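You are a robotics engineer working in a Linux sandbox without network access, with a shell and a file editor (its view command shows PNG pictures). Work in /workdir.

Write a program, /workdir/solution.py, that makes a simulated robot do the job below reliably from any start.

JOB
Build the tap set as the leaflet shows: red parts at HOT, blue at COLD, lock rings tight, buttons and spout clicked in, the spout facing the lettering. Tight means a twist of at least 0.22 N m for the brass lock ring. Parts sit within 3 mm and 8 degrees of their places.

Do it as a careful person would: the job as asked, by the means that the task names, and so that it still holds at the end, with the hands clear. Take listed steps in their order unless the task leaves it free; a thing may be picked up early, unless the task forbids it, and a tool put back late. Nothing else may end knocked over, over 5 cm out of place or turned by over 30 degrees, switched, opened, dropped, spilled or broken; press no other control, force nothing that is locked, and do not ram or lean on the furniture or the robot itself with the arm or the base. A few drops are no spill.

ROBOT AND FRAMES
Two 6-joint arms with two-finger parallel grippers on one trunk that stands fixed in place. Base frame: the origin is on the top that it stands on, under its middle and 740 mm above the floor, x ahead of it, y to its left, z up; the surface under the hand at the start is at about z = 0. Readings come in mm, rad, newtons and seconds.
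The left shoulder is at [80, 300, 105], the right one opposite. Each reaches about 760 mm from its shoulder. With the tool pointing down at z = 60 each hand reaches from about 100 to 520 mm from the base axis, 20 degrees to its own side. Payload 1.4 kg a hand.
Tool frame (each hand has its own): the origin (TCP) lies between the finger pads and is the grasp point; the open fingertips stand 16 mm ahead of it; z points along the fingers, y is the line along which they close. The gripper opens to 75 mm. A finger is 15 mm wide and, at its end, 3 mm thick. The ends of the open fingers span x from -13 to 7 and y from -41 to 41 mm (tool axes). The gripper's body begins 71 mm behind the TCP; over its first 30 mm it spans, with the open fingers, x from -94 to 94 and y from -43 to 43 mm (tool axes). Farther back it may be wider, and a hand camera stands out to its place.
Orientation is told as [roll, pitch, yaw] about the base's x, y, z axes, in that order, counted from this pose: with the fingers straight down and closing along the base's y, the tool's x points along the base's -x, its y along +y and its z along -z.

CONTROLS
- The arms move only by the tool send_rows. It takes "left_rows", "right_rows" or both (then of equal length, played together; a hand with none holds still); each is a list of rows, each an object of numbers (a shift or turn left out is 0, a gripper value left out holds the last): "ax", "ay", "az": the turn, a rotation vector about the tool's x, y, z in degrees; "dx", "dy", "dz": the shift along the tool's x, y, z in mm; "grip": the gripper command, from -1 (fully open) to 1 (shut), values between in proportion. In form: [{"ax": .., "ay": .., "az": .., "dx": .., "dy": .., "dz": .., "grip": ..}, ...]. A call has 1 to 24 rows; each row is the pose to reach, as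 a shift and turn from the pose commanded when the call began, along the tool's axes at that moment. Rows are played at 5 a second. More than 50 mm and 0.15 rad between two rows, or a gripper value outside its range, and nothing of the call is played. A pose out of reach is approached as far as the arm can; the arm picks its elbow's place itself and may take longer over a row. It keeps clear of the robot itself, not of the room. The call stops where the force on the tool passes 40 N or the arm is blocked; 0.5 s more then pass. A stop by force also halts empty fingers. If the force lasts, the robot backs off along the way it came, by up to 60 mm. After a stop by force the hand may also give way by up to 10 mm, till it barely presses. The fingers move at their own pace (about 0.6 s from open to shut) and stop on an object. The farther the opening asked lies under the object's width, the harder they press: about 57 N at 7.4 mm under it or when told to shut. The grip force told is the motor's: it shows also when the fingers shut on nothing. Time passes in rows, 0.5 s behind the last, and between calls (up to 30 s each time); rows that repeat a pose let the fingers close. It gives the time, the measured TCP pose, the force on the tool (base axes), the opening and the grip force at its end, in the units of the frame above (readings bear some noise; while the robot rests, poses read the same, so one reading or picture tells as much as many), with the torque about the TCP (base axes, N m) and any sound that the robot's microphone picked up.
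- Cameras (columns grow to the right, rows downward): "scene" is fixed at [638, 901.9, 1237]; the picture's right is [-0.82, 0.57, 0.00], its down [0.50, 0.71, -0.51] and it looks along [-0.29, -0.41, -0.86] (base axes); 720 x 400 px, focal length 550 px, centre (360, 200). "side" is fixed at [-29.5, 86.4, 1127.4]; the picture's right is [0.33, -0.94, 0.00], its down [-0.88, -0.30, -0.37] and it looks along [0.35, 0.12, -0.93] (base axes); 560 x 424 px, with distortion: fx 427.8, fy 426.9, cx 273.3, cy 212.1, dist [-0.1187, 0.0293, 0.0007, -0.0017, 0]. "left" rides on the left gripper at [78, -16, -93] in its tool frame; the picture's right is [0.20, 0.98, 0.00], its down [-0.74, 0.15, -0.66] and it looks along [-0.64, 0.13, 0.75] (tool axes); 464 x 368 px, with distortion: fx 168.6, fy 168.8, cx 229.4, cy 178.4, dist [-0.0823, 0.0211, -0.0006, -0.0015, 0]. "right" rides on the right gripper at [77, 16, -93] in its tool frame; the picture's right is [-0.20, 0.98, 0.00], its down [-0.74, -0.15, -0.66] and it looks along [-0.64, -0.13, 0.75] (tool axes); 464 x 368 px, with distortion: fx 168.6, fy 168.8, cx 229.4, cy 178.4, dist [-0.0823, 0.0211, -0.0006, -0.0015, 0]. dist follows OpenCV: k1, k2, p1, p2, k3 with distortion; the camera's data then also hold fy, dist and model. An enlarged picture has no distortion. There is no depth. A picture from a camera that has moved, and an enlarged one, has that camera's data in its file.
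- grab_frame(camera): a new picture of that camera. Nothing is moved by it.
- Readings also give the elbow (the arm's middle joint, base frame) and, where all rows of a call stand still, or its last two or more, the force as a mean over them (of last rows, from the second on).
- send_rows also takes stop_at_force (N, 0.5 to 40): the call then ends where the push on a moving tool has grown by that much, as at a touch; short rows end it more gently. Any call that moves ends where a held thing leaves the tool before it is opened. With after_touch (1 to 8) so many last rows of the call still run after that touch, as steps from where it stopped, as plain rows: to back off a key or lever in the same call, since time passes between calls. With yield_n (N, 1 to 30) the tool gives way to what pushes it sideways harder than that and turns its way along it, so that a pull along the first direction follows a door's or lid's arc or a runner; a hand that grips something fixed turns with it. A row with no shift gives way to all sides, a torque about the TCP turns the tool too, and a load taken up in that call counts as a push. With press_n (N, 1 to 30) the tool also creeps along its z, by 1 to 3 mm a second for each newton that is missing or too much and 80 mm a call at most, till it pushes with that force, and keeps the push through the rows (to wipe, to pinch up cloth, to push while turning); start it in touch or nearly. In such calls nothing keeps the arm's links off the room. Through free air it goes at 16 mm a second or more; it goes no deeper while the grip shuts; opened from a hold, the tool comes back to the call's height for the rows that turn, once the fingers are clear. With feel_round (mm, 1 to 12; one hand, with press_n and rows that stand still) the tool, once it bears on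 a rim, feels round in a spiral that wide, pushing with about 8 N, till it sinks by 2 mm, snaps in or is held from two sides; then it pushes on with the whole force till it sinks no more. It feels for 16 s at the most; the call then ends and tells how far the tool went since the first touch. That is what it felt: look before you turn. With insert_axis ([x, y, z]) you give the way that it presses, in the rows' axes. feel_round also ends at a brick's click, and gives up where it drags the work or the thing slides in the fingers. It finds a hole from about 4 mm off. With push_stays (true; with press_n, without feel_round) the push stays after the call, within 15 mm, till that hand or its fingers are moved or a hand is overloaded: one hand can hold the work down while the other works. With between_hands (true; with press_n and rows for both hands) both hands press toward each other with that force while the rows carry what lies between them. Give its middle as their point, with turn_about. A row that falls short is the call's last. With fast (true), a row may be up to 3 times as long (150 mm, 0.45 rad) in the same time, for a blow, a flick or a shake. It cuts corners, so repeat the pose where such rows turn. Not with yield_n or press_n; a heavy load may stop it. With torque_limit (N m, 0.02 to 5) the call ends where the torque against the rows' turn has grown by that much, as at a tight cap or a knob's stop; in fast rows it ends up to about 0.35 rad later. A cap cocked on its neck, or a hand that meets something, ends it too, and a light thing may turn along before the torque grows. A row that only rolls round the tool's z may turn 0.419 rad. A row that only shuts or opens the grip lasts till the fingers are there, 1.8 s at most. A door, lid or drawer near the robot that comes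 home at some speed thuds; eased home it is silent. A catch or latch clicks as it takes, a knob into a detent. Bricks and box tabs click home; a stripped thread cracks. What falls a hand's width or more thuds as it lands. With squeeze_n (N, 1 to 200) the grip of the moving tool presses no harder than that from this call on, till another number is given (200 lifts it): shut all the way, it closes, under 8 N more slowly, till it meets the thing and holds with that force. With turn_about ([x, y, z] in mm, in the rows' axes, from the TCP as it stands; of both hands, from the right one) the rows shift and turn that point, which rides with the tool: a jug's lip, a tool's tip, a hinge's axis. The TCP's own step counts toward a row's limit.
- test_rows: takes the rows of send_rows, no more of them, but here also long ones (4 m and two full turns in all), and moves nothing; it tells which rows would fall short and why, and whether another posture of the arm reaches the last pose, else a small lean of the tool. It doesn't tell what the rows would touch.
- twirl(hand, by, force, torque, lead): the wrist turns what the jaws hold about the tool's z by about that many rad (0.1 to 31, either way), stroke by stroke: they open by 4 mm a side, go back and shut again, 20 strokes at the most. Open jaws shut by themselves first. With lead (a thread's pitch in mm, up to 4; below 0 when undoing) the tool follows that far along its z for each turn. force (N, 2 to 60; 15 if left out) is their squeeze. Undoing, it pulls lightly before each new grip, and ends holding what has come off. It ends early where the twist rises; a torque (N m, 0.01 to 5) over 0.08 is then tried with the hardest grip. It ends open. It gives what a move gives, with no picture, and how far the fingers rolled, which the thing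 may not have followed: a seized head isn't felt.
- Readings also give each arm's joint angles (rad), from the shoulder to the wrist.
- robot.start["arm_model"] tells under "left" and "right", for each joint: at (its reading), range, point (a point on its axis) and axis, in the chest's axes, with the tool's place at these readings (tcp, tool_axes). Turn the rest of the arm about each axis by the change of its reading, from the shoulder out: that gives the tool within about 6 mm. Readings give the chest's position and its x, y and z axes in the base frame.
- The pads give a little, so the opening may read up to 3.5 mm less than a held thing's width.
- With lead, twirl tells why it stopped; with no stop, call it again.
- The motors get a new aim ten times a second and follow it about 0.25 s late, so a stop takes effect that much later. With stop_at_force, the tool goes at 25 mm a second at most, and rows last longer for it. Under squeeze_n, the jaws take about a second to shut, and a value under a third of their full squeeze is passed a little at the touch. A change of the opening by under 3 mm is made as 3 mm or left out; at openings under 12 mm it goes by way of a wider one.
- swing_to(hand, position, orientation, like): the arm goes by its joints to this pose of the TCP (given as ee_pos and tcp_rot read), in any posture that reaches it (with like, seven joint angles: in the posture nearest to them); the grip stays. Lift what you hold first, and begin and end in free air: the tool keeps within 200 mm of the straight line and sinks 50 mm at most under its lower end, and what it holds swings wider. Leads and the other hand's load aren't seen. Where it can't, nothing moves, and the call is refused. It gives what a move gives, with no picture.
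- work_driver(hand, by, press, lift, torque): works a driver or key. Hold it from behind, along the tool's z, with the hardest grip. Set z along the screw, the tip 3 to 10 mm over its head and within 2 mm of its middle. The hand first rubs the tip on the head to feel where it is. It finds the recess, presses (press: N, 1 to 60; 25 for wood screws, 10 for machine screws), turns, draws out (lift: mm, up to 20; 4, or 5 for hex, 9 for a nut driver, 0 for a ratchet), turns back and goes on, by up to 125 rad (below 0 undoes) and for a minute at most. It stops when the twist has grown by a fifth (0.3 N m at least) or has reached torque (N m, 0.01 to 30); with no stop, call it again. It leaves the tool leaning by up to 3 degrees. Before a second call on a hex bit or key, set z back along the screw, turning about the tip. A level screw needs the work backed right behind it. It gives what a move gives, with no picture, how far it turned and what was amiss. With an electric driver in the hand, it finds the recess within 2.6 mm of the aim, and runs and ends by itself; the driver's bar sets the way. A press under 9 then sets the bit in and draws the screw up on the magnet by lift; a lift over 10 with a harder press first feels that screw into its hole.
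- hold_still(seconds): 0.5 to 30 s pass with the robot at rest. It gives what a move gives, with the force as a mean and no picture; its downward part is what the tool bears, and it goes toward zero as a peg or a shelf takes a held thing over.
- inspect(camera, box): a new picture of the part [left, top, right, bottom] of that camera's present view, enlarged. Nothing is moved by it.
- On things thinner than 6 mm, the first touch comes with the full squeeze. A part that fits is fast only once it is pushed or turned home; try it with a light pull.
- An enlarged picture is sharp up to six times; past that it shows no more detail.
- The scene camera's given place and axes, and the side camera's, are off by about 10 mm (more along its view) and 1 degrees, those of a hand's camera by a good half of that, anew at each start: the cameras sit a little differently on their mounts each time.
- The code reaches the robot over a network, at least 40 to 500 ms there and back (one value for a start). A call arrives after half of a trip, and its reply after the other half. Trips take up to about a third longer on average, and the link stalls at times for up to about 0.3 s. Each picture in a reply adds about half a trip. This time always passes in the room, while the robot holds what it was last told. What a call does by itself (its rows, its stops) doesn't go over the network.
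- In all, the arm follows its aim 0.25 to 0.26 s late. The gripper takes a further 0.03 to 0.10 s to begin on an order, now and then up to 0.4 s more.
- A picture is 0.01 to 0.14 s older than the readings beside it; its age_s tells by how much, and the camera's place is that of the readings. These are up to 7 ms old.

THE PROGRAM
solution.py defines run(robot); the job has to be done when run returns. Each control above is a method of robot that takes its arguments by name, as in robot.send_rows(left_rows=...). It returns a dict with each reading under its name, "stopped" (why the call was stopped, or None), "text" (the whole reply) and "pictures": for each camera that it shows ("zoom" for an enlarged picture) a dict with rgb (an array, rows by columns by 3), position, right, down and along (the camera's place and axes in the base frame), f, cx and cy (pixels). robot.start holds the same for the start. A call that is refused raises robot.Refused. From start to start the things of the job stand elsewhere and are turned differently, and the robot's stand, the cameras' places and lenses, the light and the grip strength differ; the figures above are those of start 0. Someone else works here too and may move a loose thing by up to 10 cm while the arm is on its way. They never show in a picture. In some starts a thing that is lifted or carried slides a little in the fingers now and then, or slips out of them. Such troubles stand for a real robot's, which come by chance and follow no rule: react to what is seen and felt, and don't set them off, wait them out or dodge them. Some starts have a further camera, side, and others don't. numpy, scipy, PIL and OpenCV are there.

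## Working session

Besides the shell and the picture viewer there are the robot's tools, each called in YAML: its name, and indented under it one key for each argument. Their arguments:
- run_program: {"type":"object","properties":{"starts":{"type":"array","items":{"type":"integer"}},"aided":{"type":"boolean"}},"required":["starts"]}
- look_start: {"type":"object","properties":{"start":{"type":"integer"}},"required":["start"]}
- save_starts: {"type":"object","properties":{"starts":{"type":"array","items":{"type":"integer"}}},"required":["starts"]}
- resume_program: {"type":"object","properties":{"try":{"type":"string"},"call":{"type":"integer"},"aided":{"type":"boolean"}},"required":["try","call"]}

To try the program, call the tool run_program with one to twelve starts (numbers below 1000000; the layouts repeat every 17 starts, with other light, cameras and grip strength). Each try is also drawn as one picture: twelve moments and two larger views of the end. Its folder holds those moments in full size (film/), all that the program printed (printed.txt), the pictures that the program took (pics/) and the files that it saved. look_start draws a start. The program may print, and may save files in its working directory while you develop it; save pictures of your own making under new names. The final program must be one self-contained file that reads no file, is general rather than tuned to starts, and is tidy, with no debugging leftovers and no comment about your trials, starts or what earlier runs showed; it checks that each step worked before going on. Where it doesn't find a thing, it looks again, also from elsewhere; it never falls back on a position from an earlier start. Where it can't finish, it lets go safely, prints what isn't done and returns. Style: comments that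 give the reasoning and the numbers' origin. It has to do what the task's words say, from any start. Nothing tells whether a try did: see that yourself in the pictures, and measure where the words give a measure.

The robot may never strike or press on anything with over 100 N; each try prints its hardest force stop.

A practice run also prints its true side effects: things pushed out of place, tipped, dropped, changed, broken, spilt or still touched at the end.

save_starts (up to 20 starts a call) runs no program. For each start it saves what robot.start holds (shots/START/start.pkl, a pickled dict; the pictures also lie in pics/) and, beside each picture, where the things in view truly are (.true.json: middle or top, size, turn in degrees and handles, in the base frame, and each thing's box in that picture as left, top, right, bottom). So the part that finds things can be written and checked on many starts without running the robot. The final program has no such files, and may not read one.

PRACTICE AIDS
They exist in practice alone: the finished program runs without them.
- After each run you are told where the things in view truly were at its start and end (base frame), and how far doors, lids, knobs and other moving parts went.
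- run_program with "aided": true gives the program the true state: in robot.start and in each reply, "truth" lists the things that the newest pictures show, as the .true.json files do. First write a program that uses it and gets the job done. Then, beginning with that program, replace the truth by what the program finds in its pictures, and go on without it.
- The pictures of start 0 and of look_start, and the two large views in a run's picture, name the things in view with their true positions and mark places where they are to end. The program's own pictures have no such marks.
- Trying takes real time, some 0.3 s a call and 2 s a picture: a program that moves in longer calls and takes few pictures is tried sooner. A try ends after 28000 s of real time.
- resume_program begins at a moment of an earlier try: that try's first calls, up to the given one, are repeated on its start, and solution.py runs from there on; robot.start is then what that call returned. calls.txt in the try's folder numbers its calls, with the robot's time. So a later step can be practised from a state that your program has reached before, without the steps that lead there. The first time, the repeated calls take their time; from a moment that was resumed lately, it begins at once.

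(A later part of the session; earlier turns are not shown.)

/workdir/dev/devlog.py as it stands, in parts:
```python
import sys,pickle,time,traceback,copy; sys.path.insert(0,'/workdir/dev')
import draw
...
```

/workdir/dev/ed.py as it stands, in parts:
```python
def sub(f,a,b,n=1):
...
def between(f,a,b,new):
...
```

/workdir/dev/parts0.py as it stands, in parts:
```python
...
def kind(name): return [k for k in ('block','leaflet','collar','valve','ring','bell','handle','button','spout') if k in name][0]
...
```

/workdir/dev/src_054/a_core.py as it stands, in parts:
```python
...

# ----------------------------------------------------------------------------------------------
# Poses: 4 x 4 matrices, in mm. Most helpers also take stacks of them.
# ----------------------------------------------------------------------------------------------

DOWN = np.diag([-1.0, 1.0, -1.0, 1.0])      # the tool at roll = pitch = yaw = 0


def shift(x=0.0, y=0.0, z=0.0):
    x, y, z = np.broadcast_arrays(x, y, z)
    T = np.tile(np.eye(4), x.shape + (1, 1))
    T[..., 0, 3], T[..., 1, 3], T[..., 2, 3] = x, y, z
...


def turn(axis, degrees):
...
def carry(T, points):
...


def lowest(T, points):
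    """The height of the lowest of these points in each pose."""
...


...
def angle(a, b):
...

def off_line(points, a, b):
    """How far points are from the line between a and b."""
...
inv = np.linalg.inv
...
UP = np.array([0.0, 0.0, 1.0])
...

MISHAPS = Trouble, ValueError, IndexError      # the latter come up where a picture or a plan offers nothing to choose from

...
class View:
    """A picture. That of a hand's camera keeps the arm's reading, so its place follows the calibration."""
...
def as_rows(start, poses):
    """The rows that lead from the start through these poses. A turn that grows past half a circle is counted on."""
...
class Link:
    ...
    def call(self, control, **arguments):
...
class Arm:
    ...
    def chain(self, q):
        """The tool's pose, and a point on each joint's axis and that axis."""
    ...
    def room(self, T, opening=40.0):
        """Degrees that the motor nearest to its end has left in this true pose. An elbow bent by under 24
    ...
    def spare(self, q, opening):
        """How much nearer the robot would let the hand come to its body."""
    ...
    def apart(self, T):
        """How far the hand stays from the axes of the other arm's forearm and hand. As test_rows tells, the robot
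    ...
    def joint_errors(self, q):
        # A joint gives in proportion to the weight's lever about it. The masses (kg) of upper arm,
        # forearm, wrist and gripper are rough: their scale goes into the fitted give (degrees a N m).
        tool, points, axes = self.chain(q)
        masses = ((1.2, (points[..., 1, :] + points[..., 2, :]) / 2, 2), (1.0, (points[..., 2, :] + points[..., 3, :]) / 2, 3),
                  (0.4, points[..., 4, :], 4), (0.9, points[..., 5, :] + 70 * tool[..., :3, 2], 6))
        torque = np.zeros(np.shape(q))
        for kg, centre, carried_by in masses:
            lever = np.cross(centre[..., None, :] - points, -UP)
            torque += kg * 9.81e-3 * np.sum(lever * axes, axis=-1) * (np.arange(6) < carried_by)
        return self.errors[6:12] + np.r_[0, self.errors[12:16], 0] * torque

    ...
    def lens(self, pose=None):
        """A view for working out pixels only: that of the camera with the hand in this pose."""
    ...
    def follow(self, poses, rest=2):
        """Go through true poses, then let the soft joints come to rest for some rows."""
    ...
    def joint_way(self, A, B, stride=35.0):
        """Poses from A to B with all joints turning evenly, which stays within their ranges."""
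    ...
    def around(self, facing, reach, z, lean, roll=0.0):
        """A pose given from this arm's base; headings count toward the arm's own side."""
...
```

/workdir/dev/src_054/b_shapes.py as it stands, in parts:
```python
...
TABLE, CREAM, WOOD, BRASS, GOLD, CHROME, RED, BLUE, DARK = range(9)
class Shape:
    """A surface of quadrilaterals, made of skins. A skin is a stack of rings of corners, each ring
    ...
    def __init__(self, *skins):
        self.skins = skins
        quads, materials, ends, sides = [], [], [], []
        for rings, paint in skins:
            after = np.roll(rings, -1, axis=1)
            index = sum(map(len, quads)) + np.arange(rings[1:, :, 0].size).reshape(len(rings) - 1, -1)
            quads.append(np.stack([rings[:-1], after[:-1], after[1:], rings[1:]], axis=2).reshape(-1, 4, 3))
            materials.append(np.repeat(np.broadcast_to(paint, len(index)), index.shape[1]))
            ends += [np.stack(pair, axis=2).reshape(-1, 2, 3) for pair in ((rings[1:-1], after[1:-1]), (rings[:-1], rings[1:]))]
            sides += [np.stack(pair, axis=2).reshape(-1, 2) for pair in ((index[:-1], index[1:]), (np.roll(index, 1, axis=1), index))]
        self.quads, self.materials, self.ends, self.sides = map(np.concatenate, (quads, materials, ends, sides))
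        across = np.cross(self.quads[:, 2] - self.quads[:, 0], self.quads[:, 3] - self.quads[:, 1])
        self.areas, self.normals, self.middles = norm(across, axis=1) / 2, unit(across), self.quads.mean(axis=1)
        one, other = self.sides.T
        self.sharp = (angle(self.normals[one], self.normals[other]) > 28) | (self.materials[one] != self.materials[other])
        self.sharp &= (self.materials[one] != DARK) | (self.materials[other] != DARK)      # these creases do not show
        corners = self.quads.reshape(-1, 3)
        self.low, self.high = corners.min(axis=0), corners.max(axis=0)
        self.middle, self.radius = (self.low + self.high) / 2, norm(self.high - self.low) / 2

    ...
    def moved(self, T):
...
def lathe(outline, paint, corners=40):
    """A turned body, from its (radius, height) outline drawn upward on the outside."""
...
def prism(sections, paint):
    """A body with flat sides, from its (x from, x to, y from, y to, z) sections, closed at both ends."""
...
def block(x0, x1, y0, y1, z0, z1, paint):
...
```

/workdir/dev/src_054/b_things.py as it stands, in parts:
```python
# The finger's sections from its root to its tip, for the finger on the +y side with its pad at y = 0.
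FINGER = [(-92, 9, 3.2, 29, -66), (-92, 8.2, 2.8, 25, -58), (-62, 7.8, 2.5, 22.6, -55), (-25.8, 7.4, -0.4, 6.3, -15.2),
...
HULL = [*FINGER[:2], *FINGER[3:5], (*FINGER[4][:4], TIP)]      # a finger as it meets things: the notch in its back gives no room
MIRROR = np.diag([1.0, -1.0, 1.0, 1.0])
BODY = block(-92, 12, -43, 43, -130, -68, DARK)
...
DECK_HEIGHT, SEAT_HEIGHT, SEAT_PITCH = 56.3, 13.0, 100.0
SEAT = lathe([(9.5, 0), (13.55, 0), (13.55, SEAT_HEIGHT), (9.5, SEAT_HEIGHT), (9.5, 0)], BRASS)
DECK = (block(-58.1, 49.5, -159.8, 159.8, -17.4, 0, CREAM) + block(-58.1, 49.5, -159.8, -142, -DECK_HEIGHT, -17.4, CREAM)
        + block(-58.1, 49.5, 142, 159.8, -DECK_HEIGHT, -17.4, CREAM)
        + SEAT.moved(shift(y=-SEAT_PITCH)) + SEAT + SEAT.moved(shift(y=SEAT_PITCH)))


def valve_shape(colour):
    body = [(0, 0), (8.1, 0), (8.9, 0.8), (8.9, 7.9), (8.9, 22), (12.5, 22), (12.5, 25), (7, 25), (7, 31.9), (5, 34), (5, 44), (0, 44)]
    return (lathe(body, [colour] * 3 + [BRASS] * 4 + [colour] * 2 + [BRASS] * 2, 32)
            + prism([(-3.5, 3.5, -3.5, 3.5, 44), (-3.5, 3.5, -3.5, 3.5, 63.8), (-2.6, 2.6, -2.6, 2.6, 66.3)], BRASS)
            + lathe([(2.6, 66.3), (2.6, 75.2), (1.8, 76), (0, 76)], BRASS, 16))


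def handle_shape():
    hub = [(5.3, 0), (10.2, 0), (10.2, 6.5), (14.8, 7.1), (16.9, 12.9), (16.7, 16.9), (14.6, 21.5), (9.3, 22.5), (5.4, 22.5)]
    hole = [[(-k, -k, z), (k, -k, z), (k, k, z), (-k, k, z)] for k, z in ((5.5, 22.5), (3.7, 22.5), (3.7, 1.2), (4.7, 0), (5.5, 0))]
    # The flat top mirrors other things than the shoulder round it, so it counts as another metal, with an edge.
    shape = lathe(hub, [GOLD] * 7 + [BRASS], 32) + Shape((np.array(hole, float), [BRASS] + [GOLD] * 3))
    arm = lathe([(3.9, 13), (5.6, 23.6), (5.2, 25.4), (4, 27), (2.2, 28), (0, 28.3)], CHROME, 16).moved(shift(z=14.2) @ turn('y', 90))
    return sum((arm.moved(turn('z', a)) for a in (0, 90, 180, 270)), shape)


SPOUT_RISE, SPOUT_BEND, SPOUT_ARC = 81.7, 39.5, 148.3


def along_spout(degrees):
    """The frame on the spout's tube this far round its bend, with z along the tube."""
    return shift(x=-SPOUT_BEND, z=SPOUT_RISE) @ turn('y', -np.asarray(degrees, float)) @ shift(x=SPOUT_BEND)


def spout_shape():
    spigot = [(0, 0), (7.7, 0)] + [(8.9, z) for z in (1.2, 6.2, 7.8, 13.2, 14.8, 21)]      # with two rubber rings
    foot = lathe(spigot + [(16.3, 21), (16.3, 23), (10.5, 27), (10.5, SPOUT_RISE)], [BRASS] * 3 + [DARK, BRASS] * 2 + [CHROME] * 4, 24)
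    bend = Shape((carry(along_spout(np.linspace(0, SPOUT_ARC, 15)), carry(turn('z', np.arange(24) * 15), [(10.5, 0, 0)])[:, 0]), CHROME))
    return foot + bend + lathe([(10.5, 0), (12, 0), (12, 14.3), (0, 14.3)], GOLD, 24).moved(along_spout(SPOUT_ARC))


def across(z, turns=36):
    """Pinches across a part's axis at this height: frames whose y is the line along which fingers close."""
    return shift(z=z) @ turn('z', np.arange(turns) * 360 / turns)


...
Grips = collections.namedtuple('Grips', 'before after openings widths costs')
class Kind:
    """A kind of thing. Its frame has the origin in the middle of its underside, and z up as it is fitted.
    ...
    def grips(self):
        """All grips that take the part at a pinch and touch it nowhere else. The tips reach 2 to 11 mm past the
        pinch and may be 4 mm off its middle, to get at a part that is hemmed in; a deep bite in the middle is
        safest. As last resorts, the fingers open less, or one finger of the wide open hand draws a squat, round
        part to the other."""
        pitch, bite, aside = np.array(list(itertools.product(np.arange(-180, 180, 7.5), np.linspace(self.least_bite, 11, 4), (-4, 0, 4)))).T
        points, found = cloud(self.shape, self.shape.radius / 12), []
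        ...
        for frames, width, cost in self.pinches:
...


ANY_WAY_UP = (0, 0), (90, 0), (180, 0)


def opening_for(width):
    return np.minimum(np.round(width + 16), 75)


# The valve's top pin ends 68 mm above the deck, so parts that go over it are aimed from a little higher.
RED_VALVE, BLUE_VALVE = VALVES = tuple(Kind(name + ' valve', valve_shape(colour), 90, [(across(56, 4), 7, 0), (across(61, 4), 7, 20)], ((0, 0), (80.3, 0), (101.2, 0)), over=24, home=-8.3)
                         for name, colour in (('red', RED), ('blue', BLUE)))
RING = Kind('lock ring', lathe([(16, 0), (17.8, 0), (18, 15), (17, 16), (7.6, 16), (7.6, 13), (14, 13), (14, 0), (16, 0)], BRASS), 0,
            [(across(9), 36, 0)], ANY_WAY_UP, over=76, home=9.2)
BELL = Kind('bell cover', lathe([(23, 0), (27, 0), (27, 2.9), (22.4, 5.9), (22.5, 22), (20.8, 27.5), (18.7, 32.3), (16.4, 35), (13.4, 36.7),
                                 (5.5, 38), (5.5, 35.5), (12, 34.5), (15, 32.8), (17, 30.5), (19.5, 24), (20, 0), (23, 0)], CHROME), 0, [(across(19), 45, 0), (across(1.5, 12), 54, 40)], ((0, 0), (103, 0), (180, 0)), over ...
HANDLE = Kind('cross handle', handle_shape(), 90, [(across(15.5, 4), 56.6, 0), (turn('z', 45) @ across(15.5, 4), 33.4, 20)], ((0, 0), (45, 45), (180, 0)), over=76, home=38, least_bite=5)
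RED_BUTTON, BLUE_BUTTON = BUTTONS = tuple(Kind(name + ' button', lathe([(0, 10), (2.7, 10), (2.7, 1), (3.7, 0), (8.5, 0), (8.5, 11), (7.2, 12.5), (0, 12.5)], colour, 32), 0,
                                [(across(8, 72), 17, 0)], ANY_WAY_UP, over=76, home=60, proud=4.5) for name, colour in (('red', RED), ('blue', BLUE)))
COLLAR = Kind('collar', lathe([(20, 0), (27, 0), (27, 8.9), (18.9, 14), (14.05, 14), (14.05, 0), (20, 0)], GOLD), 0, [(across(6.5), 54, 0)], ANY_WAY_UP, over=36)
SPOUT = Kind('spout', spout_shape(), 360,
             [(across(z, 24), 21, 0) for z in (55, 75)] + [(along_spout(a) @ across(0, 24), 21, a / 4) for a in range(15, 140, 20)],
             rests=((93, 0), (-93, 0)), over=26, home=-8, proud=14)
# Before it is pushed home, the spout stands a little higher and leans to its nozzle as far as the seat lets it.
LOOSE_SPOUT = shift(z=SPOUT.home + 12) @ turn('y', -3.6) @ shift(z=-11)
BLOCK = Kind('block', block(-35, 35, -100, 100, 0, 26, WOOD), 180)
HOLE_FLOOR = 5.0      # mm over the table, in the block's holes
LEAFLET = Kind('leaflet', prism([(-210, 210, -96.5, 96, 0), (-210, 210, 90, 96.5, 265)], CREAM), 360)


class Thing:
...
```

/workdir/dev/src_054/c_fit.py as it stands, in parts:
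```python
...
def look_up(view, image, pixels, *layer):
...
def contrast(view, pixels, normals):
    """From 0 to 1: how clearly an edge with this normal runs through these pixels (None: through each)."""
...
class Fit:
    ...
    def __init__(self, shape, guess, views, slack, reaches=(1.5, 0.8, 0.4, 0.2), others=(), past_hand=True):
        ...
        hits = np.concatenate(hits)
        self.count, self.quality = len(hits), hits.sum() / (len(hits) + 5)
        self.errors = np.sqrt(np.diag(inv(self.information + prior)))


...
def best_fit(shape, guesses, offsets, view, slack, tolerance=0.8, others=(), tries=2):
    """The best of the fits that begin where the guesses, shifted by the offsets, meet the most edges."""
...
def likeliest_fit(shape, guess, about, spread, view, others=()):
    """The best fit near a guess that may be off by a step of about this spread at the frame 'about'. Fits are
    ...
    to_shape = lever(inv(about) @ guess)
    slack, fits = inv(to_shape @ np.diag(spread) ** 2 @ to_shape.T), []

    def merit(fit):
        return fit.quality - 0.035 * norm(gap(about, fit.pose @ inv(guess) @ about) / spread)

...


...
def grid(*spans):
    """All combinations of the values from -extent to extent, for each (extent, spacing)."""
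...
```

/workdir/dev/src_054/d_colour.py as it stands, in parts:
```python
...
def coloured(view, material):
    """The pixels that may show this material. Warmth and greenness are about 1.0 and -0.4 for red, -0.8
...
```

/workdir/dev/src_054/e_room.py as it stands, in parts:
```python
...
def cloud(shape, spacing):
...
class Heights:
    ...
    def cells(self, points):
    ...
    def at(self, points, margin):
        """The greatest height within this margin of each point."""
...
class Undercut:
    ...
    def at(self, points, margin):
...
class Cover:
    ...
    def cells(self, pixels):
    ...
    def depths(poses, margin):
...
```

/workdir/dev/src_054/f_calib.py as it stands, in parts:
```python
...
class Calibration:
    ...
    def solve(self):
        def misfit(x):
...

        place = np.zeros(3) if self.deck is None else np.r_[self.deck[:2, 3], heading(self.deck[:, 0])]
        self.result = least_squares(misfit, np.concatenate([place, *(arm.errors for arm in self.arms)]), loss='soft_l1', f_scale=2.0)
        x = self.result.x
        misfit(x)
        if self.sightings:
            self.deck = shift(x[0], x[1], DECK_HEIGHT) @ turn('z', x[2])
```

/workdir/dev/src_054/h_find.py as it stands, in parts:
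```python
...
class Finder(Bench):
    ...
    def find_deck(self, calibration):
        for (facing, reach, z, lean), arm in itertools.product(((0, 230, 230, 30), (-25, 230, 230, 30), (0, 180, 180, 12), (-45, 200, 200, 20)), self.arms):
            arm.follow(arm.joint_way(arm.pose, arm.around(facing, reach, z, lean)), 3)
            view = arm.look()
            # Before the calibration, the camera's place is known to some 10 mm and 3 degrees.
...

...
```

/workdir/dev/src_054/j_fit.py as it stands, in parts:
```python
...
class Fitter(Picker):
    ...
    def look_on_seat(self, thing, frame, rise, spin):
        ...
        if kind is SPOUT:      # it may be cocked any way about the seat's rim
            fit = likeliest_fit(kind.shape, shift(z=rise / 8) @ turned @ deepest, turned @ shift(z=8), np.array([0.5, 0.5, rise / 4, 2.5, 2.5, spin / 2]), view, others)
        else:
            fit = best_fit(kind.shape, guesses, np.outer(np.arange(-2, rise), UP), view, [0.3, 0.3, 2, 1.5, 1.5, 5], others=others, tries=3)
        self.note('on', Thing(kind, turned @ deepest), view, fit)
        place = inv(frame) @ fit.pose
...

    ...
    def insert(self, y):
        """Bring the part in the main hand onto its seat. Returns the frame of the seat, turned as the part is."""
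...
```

```bash
cd /workdir; cat > /tmp/e1.py <<'EOF'
import sys; sys.path.insert(0,'/workdir/dev')
from ed import *
# --- shapes and things: laid out by hand
sub('b_shapes.py','''            ends += [np.stack(pair, axis=2).reshape(-1, 2, 3) for pair in ((rings[1:-1], after[1:-1]), (rings[:-1], rings[1:]))]
            sides += [np.stack(pair, axis=2).reshape(-1, 2) for pair in ((index[:-1], index[1:]), (np.roll(index, 1, axis=1), index))]
''','''            # Each edge's two ends and the faces on its two sides: first the edges round the rings, then those between.
            for pair in (rings[1:-1], after[1:-1]), (rings[:-1], rings[1:]):
                ends.append(np.stack(pair, axis=2).reshape(-1, 2, 3))
            for pair in (index[:-1], index[1:]), (np.roll(index, 1, axis=1), index):
                sides.append(np.stack(pair, axis=2).reshape(-1, 2))
''')
between('b_things.py',"# The finger's sections","MIRROR =",'''# ----------------------------------------------------------------------------------------------
# Models of the hand and of the things; their sizes are measured in enlarged pictures
# ----------------------------------------------------------------------------------------------

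# The finger's sections from its root to its tip, for the finger on the +y side with its pad at y = 0.
FINGER = [(-92, 9, 3.2, 29, -66), (-92, 8.2, 2.8, 25, -58), (-62, 7.8, 2.5, 22.6, -55), (-25.8, 7.4, -0.4, 6.3, -15.2),
          (-7.1, 7.7, -0.4, 1.75, 9.7), (-4, 5.5, -0.4, 1.7, 11.7)]
TIP = 14.0      # the fingers touch a table this far ahead of the TCP, a little beyond what is seen of them
HULL = [*FINGER[:2], *FINGER[3:5], (*FINGER[4][:4], TIP)]      # as it meets things: the notch in its back gives no room
''')
between('b_things.py',"DECK = (block","SPOUT_RISE, ",'''DECK = (block(-58.1, 49.5, -159.8, 159.8, -17.4, 0, CREAM)
        + block(-58.1, 49.5, -159.8, -142, -DECK_HEIGHT, -17.4, CREAM)
        + block(-58.1, 49.5, 142, 159.8, -DECK_HEIGHT, -17.4, CREAM)
        + SEAT.moved(shift(y=-SEAT_PITCH)) + SEAT + SEAT.moved(shift(y=SEAT_PITCH)))


def valve_shape(colour):
    body = [(0, 0), (8.1, 0), (8.9, 0.8), (8.9, 7.9), (8.9, 22), (12.5, 22), (12.5, 25), (7, 25), (7, 31.9), (5, 34),
            (5, 44), (0, 44)]
    return (lathe(body, [colour] * 3 + [BRASS] * 4 + [colour] * 2 + [BRASS] * 2, 32)
            + prism([(-3.5, 3.5, -3.5, 3.5, 44), (-3.5, 3.5, -3.5, 3.5, 63.8), (-2.6, 2.6, -2.6, 2.6, 66.3)], BRASS)
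            + lathe([(2.6, 66.3), (2.6, 75.2), (1.8, 76), (0, 76)], BRASS, 16))


def ring_shape():
    return lathe([(16, 0), (17.8, 0), (18, 15), (17, 16), (7.6, 16), (7.6, 13), (14, 13), (14, 0), (16, 0)], BRASS)


def bell_shape():
    outside = [(23, 0), (27, 0), (27, 2.9), (22.4, 5.9), (22.5, 22), (20.8, 27.5), (18.7, 32.3), (16.4, 35),
               (13.4, 36.7), (5.5, 38)]
    inside = [(5.5, 35.5), (12, 34.5), (15, 32.8), (17, 30.5), (19.5, 24), (20, 0), (23, 0)]
    return lathe(outside + inside, CHROME)


def handle_shape():
    hub = [(5.3, 0), (10.2, 0), (10.2, 6.5), (14.8, 7.1), (16.9, 12.9), (16.7, 16.9), (14.6, 21.5), (9.3, 22.5),
           (5.4, 22.5)]
    hole = [[(-k, -k, z), (k, -k, z), (k, k, z), (-k, k, z)]
            for k, z in ((5.5, 22.5), (3.7, 22.5), (3.7, 1.2), (4.7, 0), (5.5, 0))]
    # The flat top mirrors other things than the shoulder round it, so it counts as another metal, with an edge.
    shape = lathe(hub, [GOLD] * 7 + [BRASS], 32) + Shape((np.array(hole, float), [BRASS] + [GOLD] * 3))
    arm = lathe([(3.9, 13), (5.6, 23.6), (5.2, 25.4), (4, 27), (2.2, 28), (0, 28.3)], CHROME, 16)
    arm = arm.moved(shift(z=14.2) @ turn('y', 90))
    return sum((arm.moved(turn('z', a)) for a in (0, 90, 180, 270)), shape)


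def button_shape(colour):
    return lathe([(0, 10), (2.7, 10), (2.7, 1), (3.7, 0), (8.5, 0), (8.5, 11), (7.2, 12.5), (0, 12.5)], colour, 32)


def collar_shape():
    return lathe([(20, 0), (27, 0), (27, 8.9), (18.9, 14), (14.05, 14), (14.05, 0), (20, 0)], GOLD)


''')
between('b_things.py',"    foot = lathe(spigot","def across",'''    foot = lathe(spigot + [(16.3, 21), (16.3, 23), (10.5, 27), (10.5, SPOUT_RISE)],
                 [BRASS] * 3 + [DARK, BRASS] * 2 + [CHROME] * 4, 24)
    circle = carry(turn('z', np.arange(24) * 15), [(10.5, 0, 0)])[:, 0]
    bend = Shape((carry(along_spout(np.linspace(0, SPOUT_ARC, 15)), circle), CHROME))
    nozzle = lathe([(10.5, 0), (12, 0), (12, 14.3), (0, 14.3)], GOLD, 24).moved(along_spout(SPOUT_ARC))
    return foot + bend + nozzle


''')
between('b_things.py',"        pitch, bite, aside = np.array(","ANY_WAY_UP = ",'''        choices = np.arange(-180, 180, 7.5), np.linspace(self.least_bite, 11, 4), (-4, 0, 4)
        pitch, bite, aside = np.array(list(itertools.product(*choices))).T
        points, found = cloud(self.shape, self.shape.radius / 12), []
        heights, backs, outsides = np.array([(z, x, y) for x, _, _, y, z in HULL]).T
        for frames, width, cost in self.pinches:
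            far, is_round = (75 - width) / 2 - 6, self.period == 0
            styles = [(opening_for(width), 0, 0)]      # the opening, how far the part is drawn, and a cost
            styles += [(round(width + 9), 0, 25)] * is_round + [(75, -far, 60), (75, far, 60)] * (is_round and far > 8)
            for frame in frames:
                tools = frame @ turn('y', -pitch) @ DOWN @ shift(x=aside, z=bite - TIP)
                x, y, z = np.moveaxis(carry(inv(tools), points), -1, 0)
                swept = opening_for(width) / 2 + np.interp(z, heights, outsides) + 2
                beside = (np.abs(y) > width / 2 + 1) & (np.abs(y) < swept)
                fouled = beside & (z < TIP + 1) & (x < 10) & (x > np.interp(z, heights, backs) - 2)
                free = ~np.any(fouled | (z < heights[0] + 6), axis=1)
                for opening, drawn, risk in styles:
                    costs = cost + risk + 2.5 * (11 - bite) + 7 * np.abs(aside)
                    found.append((*np.broadcast_arrays(opening, width, drawn, costs[free]), tools[free]))
        openings, widths, drawn, costs, tools = map(np.concatenate, zip(*found))
        return Grips(tools @ shift(y=drawn), tools, openings, widths, costs)


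''')
between('b_things.py',"ANY_WAY_UP = ","# Before it is pushed home",'''def opening_for(width):
    return np.minimum(np.round(width + 16), 75)


ANY_WAY_UP = (0, 0), (90, 0), (180, 0)
COLOURS = ('red', RED), ('blue', BLUE)
RED_VALVE, BLUE_VALVE = VALVES = tuple(
    Kind(name + ' valve', valve_shape(colour), 90, [(across(56, 4), 7, 0), (across(61, 4), 7, 20)],
         rests=((0, 0), (80.3, 0), (101.2, 0)), over=24, home=-8.3) for name, colour in COLOURS)
# The valve's top pin ends 68 mm above the deck, so parts that go over it are aimed from a little higher.
RING = Kind('lock ring', ring_shape(), 0, [(across(9), 36, 0)], rests=ANY_WAY_UP, over=76, home=9.2)
BELL = Kind('bell cover', bell_shape(), 0, [(across(19), 45, 0), (across(1.5, 12), 54, 40)],
            rests=((0, 0), (103, 0), (180, 0)), over=76)
HANDLE = Kind('cross handle', handle_shape(), 90,
              [(across(15.5, 4), 56.6, 0), (turn('z', 45) @ across(15.5, 4), 33.4, 20)],
              rests=((0, 0), (45, 45), (180, 0)), over=76, home=38, least_bite=5)
RED_BUTTON, BLUE_BUTTON = BUTTONS = tuple(
    Kind(name + ' button', button_shape(colour), 0, [(across(8, 72), 17, 0)],
         rests=ANY_WAY_UP, over=76, home=60, proud=4.5) for name, colour in COLOURS)
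COLLAR = Kind('collar', collar_shape(), 0, [(across(6.5), 54, 0)], rests=ANY_WAY_UP, over=36)
SPOUT = Kind('spout', spout_shape(), 360,
             [(across(z, 24), 21, 0) for z in (55, 75)]
             + [(along_spout(a) @ across(0, 24), 21, a / 4) for a in range(15, 140, 20)],
             rests=((93, 0), (-93, 0)), over=26, home=-8, proud=14)
''')
sub('c_fit.py','''        self.count, self.quality = len(hits), hits.sum() / (len(hits) + 5)
        self.errors = np.sqrt(np.diag(inv(self.information + prior)))
''','''        self.quality = hits.sum() / (len(hits) + 5)
''')
sub('f_calib.py','''        self.result = least_squares(misfit, np.concatenate([place, *(arm.errors for arm in self.arms)]), loss='soft_l1', f_scale=2.0)
        x = self.result.x
        misfit(x)
''','''        start = np.concatenate([place, *(arm.errors for arm in self.arms)])
        x = least_squares(misfit, start, loss='soft_l1', f_scale=2.0).x
        misfit(x)      # this leaves the arms with the errors that were found
''')
sub('a_core.py','''MISHAPS = Trouble, ValueError, IndexError      # the latter come up where a picture or a plan offers nothing to choose from''',
'''# The last three come up where a picture or a plan offers nothing to choose from.
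MISHAPS = Trouble, ValueError, IndexError, cv2.error''')
sub('h_find.py','''        for (facing, reach, z, lean), arm in itertools.product(((0, 230, 230, 30), (-25, 230, 230, 30), (0, 180, 180, 12), (-45, 200, 200, 20)), self.arms):
            arm.follow(arm.joint_way(arm.pose, arm.around(facing, reach, z, lean)), 3)
''','''        places = (0, 230, 230, 30), (-25, 230, 230, 30), (0, 180, 180, 12), (-45, 200, 200, 20)
        for place, arm in itertools.product(places, self.arms):
            arm.follow(arm.joint_way(arm.pose, arm.around(*place)), 3)
''')
sub('j_fit.py','''            fit = likeliest_fit(kind.shape, shift(z=rise / 8) @ turned @ deepest, turned @ shift(z=8), np.array([0.5, 0.5, rise / 4, 2.5, 2.5, spin / 2]), view, others)
        else:
            fit = best_fit(kind.shape, guesses, np.outer(np.arange(-2, rise), UP), view, [0.3, 0.3, 2, 1.5, 1.5, 5], others=others, tries=3)
''','''            guess, spread = shift(z=rise / 8) @ turned @ deepest, np.array([0.5, 0.5, rise / 4, 2.5, 2.5, spin / 2])
            fit = likeliest_fit(kind.shape, guess, turned @ shift(z=8), spread, view, others)
        else:
            rises, slack = np.outer(np.arange(-2, rise), UP), [0.3, 0.3, 2, 1.5, 1.5, 5]
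            fit = best_fit(kind.shape, guesses, rises, view, slack, others=others, tries=3)
''')
EOF
python3 /tmp/e1.py; grep -n "count\b\|\.errors" dev/devlog.py dev/draw.py | head; awk 'length>120 && $0 !~ /^ *self\.(log|note)\(/ {print FILENAME":"FNR":"$0}' src/[a-f]*.py | sed 's/^src\///'
```

```text
dev/devlog.py:12:        if tag=='map': return pickle.dump((s.deck,[(t.kind.name,t.pose) for t in s.things],[a.errors for a in s.arms]),open('found.pkl','wb'))
a_core.py:38:    T[..., :3, :3] = Rotation.from_rotvec(v[..., 3:].reshape(-1, 3), degrees=True).as_matrix().reshape(v.shape[:-1] + (3, 3))
a_core.py:191:# Measured on the arms: how far each joint trails its aim (degrees, at a reach of 200 mm), and its stiffness (N m a degree).
a_core.py:197:GRIPPER_BALLS = np.array([(91, -23, -129, 19), (73, -17, -111, 25), (-76, 0, -96, 55), (-7, 36, -83, 19), (-13, -13, -82, 36)])
a_core.py:308:        return np.min([ends, 0.7 * (q[..., 2] - 24), 0.6 * (self.spare(q, opening) + 2), 0.25 * (self.apart(T) - 85)], axis=0)
a_core.py:324:        return np.min([off_line(points, a, b) + [0, 0, 20, -25] for a, b in zip(self.neighbour[2:-1], self.neighbour[3:])], axis=(0, -1))
a_core.py:343:        masses = ((1.2, (points[..., 1, :] + points[..., 2, :]) / 2, 2), (1.0, (points[..., 2, :] + points[..., 3, :]) / 2, 3),
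a_core.py:387:        reply = self.link.call('inspect', camera=self.name, box=[int(round(v)) for v in np.clip(box, 0, np.tile(self.lens().size, 2))])
a_core.py:415:            return 'fall short' not in self.link.call('test_rows', **{self.name + '_rows': as_rows(self.command, reads)})['text']
b_shapes.py:29:        self.sharp = (angle(self.normals[one], self.normals[other]) > 28) | (self.materials[one] != self.materials[other])
c_fit.py:72:            clear, slope = contrast(view, self.pixels[:, None] + steps[:, None] * self.normals[:, None], self.normals[:, None])
c_fit.py:163:            fits.append(Fit(shape, start, [view], slack, shape.radius ** 0.5 * np.array([0.35, 0.2, 0.1, 0.05]), others))
e_room.py:22:    bulk = [shape.middle + (shape.high - shape.low + 8) / 2 * grid((1, 0.5), (1, 0.5), (1, 1)) for shape in (BODY, CAMERA, WRIST)]
e_room.py:51:        return self.CELL * cv2.distanceTransform((self.maps[0] == 0).astype(np.uint8), cv2.DIST_L2, 5)[self.cells(points)]
e_room.py:61:        return np.all([self.at(p, 2) <= p[..., 2] + 2 for p in (points + ways * d for d in (8, 16, 28, 42, 60, 80, 110, 150))], axis=0)
e_room.py:122:        lack = (np.maximum(depths(poses, 6) + 10, 0) + 0.15 * np.maximum(depths(poses, 24) + 10, 0) + 0.5 * np.maximum(5 - arm.room(poses), 0)
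e_room.py:125:        ways = [np.concatenate([arm.joint_way(A, B) for A, B in zip(best[:-1], best[1:])]) for best in arm.chain(knots[np.argsort(costs)[:5]])[0]]
f_search.py:32:        red, blue = (np.sum(look_up(view, coloured(view, colour), pixels) * view.inside(pixels)) for colour in (RED, BLUE))
f_search.py:42:    pairs += [((side * 201, -96.5, 0) + up * slope, (side * 219, -96.5, 0) + up * slope) for side in (-1, 1) for up in (15, 30, 45, 60, 75, 90)]
f_search.py:57:TUBE = np.concatenate([shift(z=[5, 14, 34, 47, 60, 73]), along_spout(np.arange(5, 145, 19)), along_spout(SPOUT_ARC) @ shift(z=[4, 10])])
f_search.py:76:    return best_fit(SPOUT.shape, guesses, grid((10, 2), (10, 2), (8, 8)), view, [3, 3, 3, 3, 3, 5], 1.5, others, tries=4)
f_search.py:101:        return apart * (edges + 0.3 * colour[:, [0, 1, -2, -1]].mean(axis=1)) - 0.1 * colour[:, 3:-3].mean(axis=1) - misplaced
f_search.py:120:    tilt = 0.08 if kind is BLOCK else 1.0 if rest[2, 2] > 0.99 else 4.0      # the block's long edges would outvote a weaker hold
f_search.py:121:    return best_fit(kind.shape, guesses, grid((span, stride), (span, stride), (0, 1)), view, [3, 3, 3, tilt, tilt, 5], 0.8 * stride, others)
```

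```bash
cd /workdir; cat > /tmp/e2.py <<'EOF'
import sys; sys.path.insert(0,'/workdir/dev')
from ed import *
A='a_core.py'
sub(A,'''    T[..., :3, :3] = Rotation.from_rotvec(v[..., 3:].reshape(-1, 3), degrees=True).as_matrix().reshape(v.shape[:-1] + (3, 3))
''','''    rotations = Rotation.from_rotvec(v[..., 3:].reshape(-1, 3), degrees=True)
    T[..., :3, :3] = rotations.as_matrix().reshape(v.shape[:-1] + (3, 3))
''')
sub(A,'''# Measured on the arms: how far each joint trails its aim (degrees, at a reach of 200 mm), and its stiffness (N m a degree).
''','''# Measured on the arms: how far each joint trails its aim (degrees, at a reach of 200 mm), and its stiffness
# (N m a degree).
''')
sub(A,'''GRIPPER_BALLS = np.array([(91, -23, -129, 19), (73, -17, -111, 25), (-76, 0, -96, 55), (-7, 36, -83, 19), (-13, -13, -82, 36)])
''','''GRIPPER_BALLS = np.array([(91, -23, -129, 19), (73, -17, -111, 25), (-76, 0, -96, 55), (-7, 36, -83, 19),
                          (-13, -13, -82, 36)])
''')
sub(A,'''        return np.min([ends, 0.7 * (q[..., 2] - 24), 0.6 * (self.spare(q, opening) + 2), 0.25 * (self.apart(T) - 85)], axis=0)
''','''        elbow, body, other = 0.7 * (q[..., 2] - 24), 0.6 * (self.spare(q, opening) + 2), 0.25 * (self.apart(T) - 85)
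        return np.min([ends, elbow, body, other], axis=0)
''')
sub(A,'''        return np.min([off_line(points, a, b) + [0, 0, 20, -25] for a, b in zip(self.neighbour[2:-1], self.neighbour[3:])], axis=(0, -1))
''','''        axes = zip(self.neighbour[2:-1], self.neighbour[3:])
        return np.min([off_line(points, a, b) + [0, 0, 20, -25] for a, b in axes], axis=(0, -1))
''')
sub(A,'''        masses = ((1.2, (points[..., 1, :] + points[..., 2, :]) / 2, 2), (1.0, (points[..., 2, :] + points[..., 3, :]) / 2, 3),
                  (0.4, points[..., 4, :], 4), (0.9, points[..., 5, :] + 70 * tool[..., :3, 2], 6))
''','''        masses = ((1.2, (points[..., 1, :] + points[..., 2, :]) / 2, 2),
                  (1.0, (points[..., 2, :] + points[..., 3, :]) / 2, 3),
                  (0.4, points[..., 4, :], 4),
                  (0.9, points[..., 5, :] + 70 * tool[..., :3, 2], 6))
''')
sub(A,'''            lever = np.cross(centre[..., None, :] - points, -UP)
            torque += kg * 9.81e-3 * np.sum(lever * axes, axis=-1) * (np.arange(6) < carried_by)
''','''            levers = np.cross(centre[..., None, :] - points, -UP)
            torque += kg * 9.81e-3 * np.sum(levers * axes, axis=-1) * (np.arange(6) < carried_by)
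''')
sub(A,'''        reply = self.link.call('inspect', camera=self.name, box=[int(round(v)) for v in np.clip(box, 0, np.tile(self.lens().size, 2))])
        return View(reply['pictures']['zoom'], self)
''','''        box = [int(round(v)) for v in np.clip(box, 0, np.tile(self.lens().size, 2))]
        return View(self.link.call('inspect', camera=self.name, box=box)['pictures']['zoom'], self)
''')
sub(A,'''            return 'fall short' not in self.link.call('test_rows', **{self.name + '_rows': as_rows(self.command, reads)})['text']
''','''            reply = self.link.call('test_rows', **{self.name + '_rows': as_rows(self.command, reads)})
            return 'fall short' not in reply['text']
''')
sub('b_shapes.py','''        self.sharp = (angle(self.normals[one], self.normals[other]) > 28) | (self.materials[one] != self.materials[other])
''','''        self.sharp = angle(self.normals[one], self.normals[other]) > 28
        self.sharp |= self.materials[one] != self.materials[other]
''')
sub('c_fit.py','''            clear, slope = contrast(view, self.pixels[:, None] + steps[:, None] * self.normals[:, None], self.normals[:, None])
''','''            normals = self.normals[:, None]
            clear, slope = contrast(view, self.pixels[:, None] + steps[:, None] * normals, normals)
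''')
sub('c_fit.py','''    slack, fits = inv(to_shape @ np.diag(spread) ** 2 @ to_shape.T), []
''','''    slack, fits = inv(to_shape @ np.diag(spread) ** 2 @ to_shape.T), []
    reaches = shape.radius ** 0.5 * np.array([0.35, 0.2, 0.1, 0.05])
''')
sub('c_fit.py','''slack, shape.radius ** 0.5 * np.array([0.35, 0.2, 0.1, 0.05]), others))''','''slack, reaches, others))''')
E='e_room.py'
sub(E,'''    bulk = [shape.middle + (shape.high - shape.low + 8) / 2 * grid((1, 0.5), (1, 0.5), (1, 1)) for shape in (BODY, CAMERA, WRIST)]
''','''    lattice = grid((1, 0.5), (1, 0.5), (1, 1))
    bulk = [shape.middle + (shape.high - shape.low + 8) / 2 * lattice for shape in (BODY, CAMERA, WRIST)]
''')
sub(E,'''        return self.CELL * cv2.distanceTransform((self.maps[0] == 0).astype(np.uint8), cv2.DIST_L2, 5)[self.cells(points)]
''','''        bare = (self.maps[0] == 0).astype(np.uint8)
        return self.CELL * cv2.distanceTransform(bare, cv2.DIST_L2, 5)[self.cells(points)]
''')
sub(E,'''        return np.all([self.at(p, 2) <= p[..., 2] + 2 for p in (points + ways * d for d in (8, 16, 28, 42, 60, 80, 110, 150))], axis=0)
''','''        between = (points + ways * d for d in (8, 16, 28, 42, 60, 80, 110, 150))
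        return np.all([self.at(p, 2) <= p[..., 2] + 2 for p in between], axis=0)
''')
sub(E,'''        lack = (np.maximum(depths(poses, 6) + 10, 0) + 0.15 * np.maximum(depths(poses, 24) + 10, 0) + 0.5 * np.maximum(5 - arm.room(poses), 0)
                + 0.03 * np.maximum(unseen + 10 - lowest(poses, points), 0))
''','''        lack = (np.maximum(depths(poses, 6) + 10, 0) + 0.15 * np.maximum(depths(poses, 24) + 10, 0)
                + 0.5 * np.maximum(5 - arm.room(poses), 0) + 0.03 * np.maximum(unseen + 10 - lowest(poses, points), 0))
''')
sub(E,'''        ways = [np.concatenate([arm.joint_way(A, B) for A, B in zip(best[:-1], best[1:])]) for best in arm.chain(knots[np.argsort(costs)[:5]])[0]]
''','''        ways = [np.concatenate([arm.joint_way(A, B) for A, B in zip(best[:-1], best[1:])])
                for best in arm.chain(knots[np.argsort(costs)[:5]])[0]]
''')
F='f_search.py'
sub(F,'''        red, blue = (np.sum(look_up(view, coloured(view, colour), pixels) * view.inside(pixels)) for colour in (RED, BLUE))
''','''        red, blue = (np.sum(look_up(view, coloured(view, ink), pixels) * view.inside(pixels)) for ink in (RED, BLUE))
''')
sub(F,'''    pairs += [((side * 201, -96.5, 0) + up * slope, (side * 219, -96.5, 0) + up * slope) for side in (-1, 1) for up in (15, 30, 45, 60, 75, 90)]
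''','''    pairs += [((side * 201, -96.5, 0) + up * slope, (side * 219, -96.5, 0) + up * slope)
              for side in (-1, 1) for up in (15, 30, 45, 60, 75, 90)]
''')
sub(F,'''TUBE = np.concatenate([shift(z=[5, 14, 34, 47, 60, 73]), along_spout(np.arange(5, 145, 19)), along_spout(SPOUT_ARC) @ shift(z=[4, 10])])
''','''# Frames along the spout, from its spigot to its nozzle.
TUBE = np.concatenate([shift(z=[5, 14, 34, 47, 60, 73]), along_spout(np.arange(5, 145, 19)),
                       along_spout(SPOUT_ARC) @ shift(z=[4, 10])])
''')
sub(F,'''    return best_fit(SPOUT.shape, guesses, grid((10, 2), (10, 2), (8, 8)), view, [3, 3, 3, 3, 3, 5], 1.5, others, tries=4)
''','''    offsets = grid((10, 2), (10, 2), (8, 8))
    return best_fit(SPOUT.shape, guesses, offsets, view, [3, 3, 3, 3, 3, 5], 1.5, others, tries=4)
''')
sub(F,'''        return apart * (edges + 0.3 * colour[:, [0, 1, -2, -1]].mean(axis=1)) - 0.1 * colour[:, 3:-3].mean(axis=1) - misplaced
''','''        ends, middle = colour[:, [0, 1, -2, -1]].mean(axis=1), colour[:, 3:-3].mean(axis=1)
        return apart * (edges + 0.3 * ends) - 0.1 * middle - misplaced
''')
sub(F,'''    tilt = 0.08 if kind is BLOCK else 1.0 if rest[2, 2] > 0.99 else 4.0      # the block's long edges would outvote a weaker hold
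    return best_fit(kind.shape, guesses, grid((span, stride), (span, stride), (0, 1)), view, [3, 3, 3, tilt, tilt, 5], 0.8 * stride, others)
''','''    offsets = grid((span, stride), (span, stride), (0, 1))
    # The block is held level firmly, since its long edges would outvote a weaker hold.
    tilt = 0.08 if kind is BLOCK else 1.0 if rest[2, 2] > 0.99 else 4.0
    return best_fit(kind.shape, guesses, offsets, view, [3, 3, 3, tilt, tilt, 5], 0.8 * stride, others)
''')
EOF
python3 /tmp/e2.py; awk 'length>120 && $0 !~ /^ *self\.(log|note)\(/ {print FILENAME":"FNR":"substr($0,1,60)}' src/*.py | sed 's/^src\///; s/:  */: /'
```

```text
g_bench.py:69: return (near[0] | near[1]) & (points[..., 0] > -45) 
g_bench.py:90: costs[part] += tightness(arm, poses, opening
g_bench.py:103: far = np.maximum(norm(tools[:, :2, 3] - arm.base[:2]
g_bench.py:138: costs[left] += self.pose_costs(self.main, shift(z=ki
g_bench.py:149: totals = costs[first:first + 60] + 0.7 * self.se
g_bench.py:158: steep = np.any([angle((rest @ grips.after)[:, :3, 2]
g_bench.py:168: poses = places @ turn('z', RANDOM.uniform(0, 360, co
g_bench.py:180: least = np.minimum(least, costs[picks] + self.gr
g_bench.py:189: totals = costs[picks] + prospects[places] + np.where
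g_bench.py:191: totals = totals[best] + 0.7 * self.pose_costs(arm, t
g_bench.py:203: total, k, pose = self.resting_place(arm, thi
g_bench.py:220: picks, tilts = RANDOM.integers(len(numbers), siz
g_bench.py:222: spots = shift(*places[RANDOM.integers(len(places
g_bench.py:224: poses = kind.grounded(spots @ turn('x', tilts) @
g_bench.py:225: rests, drops = kind.falls[tilts.astype(int)], np
g_bench.py:227: totals = (costs - askew[numbers])[picks] + 3 * r
g_bench.py:230: totals = totals[left] + 0.7 * self.pose_costs(ar
g_bench.py:233: totals += np.min([self.pose_costs(self.main, aga
g_bench.py:249: good = (gaps.min(axis=1) >= min(gaps[0, 0], 4)) & (c
g_bench.py:254: pose behind the part, its way and the part's. It is 
g_bench.py:260: if height > 45 or thing.kind is SPOUT or not len(fra
g_bench.py:264: modes = [(round(radius), 7.5, 0, 180)] + [(max(w, 0)
g_bench.py:266: picks, (aside, ahead) = RANDOM.integers(len(frames),
g_bench.py:267: slack = 3 + height * np.tan(np.radians(np.maximum(ah
g_bench.py:268: tools = frames[picks] @ shift(-radius - slack) @ tur
g_bench.py:277: costs = rest[picks[low]] + 0.7 * self.pose_costs
g_bench.py:281: costs += 0.3 * self.pose_costs(arm, shift(*s
h_find.py:5:COUNTS = {BLOCK: 1, SPOUT: 1, RED_VALVE: 1, BLUE_VALVE: 1, R
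h_find.py:33: way = plan_route(arm, goal, self.heights(arm), point
h_find.py:57: for x, y, z, lean, spin, aside in ((-70, 0, 170, 25,
h_find.py:58: (-90, 0, 115, 0, 
h_find.py:71: earlier = arm.joints(np.array([arm.first] + [read fo
h_find.py:81: fits = [Fit(DECK, guess, [view], [10, 10, 10, 3,
h_find.py:82: fits = [fit for fit in fits if fit.quality > 0.6
h_find.py:96: views = [arm.zoom(box_round(arm.lens(), half)) for h
h_find.py:102: guess = shift(*offsets[sum(edge_scores(DECK,
h_find.py:126: return Cover(view, self.standing(without) + view.own
h_find.py:156: poses = arm.around(*RANDOM.uniform([-70, 130, 150, 5
h_find.py:163: seen = (np.abs(x) < 1.1 * z) & (y < -0.03 * z) & (y 
h_find.py:195: steep = (norm(ground - view.eye, axis=-1) < 2.3 * (v
h_find.py:204: self.accept(view, [(BLOCK, find_resting(BLOCK, B
h_find.py:223: return self.accept(view, [(SPOUT, refit_spout(self.c
h_find.py:226: return [(shape, pose) for shape, pose in self.standi
h_find.py:235: shown = {m for m in (RED, BLUE, BRASS, GOLD, CHROME)
h_find.py:237: fits = [(kind, find_resting(kind, rest, view, ray, l
h_find.py:246: if fit.quality > GOOD_FIT + 0.13 * (kind in (SPO
i_work.py:21: fit = finest(best_fit(thing.shape, shift(z=z) @ gues
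i_work.py:26: second = finest(find_resting(thing.kind, rest, v
i_work.py:41: fit = likeliest_fit(thing.shape, view.hand @ arm.hel
i_work.py:78: arm.held = step(gap(arm.pose, seen @ before) * [1, 0
i_work.py:99: heights, points = self.heights(arm), carry(arm.pose 
i_work.py:103: free = (heights.clearance(slides, points, 6) > -
i_work.py:135: arm.glide(shift(z=np.linspace(height, max(height
i_work.py:148: cost, _, pose = self.resting_place(arm, thing, inv(a
i_work.py:172: detour, arm, other_number, pose = (self.way_up i
j_fit.py:20: return homes[best], norm(errors[best, :2]) < 2.5 and err
j_fit.py:38: others = [(thing.shape, arm.pose @ arm.held 
j_fit.py:49: poses, seen = self.lookouts(arm, carry(seat, [(-40, 
j_fit.py:51: self.travel(arm, poses[np.argmax(seen.mean(axis=1) *
j_fit.py:58: deepest = LOOSE_SPOUT if kind is SPOUT and not self.
j_fit.py:62: others = [(DECK, frame @ shift(y=-gap(self.deck, fra
j_fit.py:109: # it across, so it is raised and tried at six sp
j_fit.py:111: for spot in [frame, *frame @ shift(*radius * way
j_fit.py:140: spare = sum(heights.clearance(deepest, points[points
j_fit.py:143: stroke = max(strokes, key=lambda run: spare[run].min
j_fit.py:157: arm.follow(about @ turn('z', np.linspace(-back, 
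j_fit.py:230: ways = self.pose_costs(arm, tools.reshape(-1, 4, 4),
j_fit.py:232: best = np.argmin(costs[picks] + ways[np.arange(len(p
```

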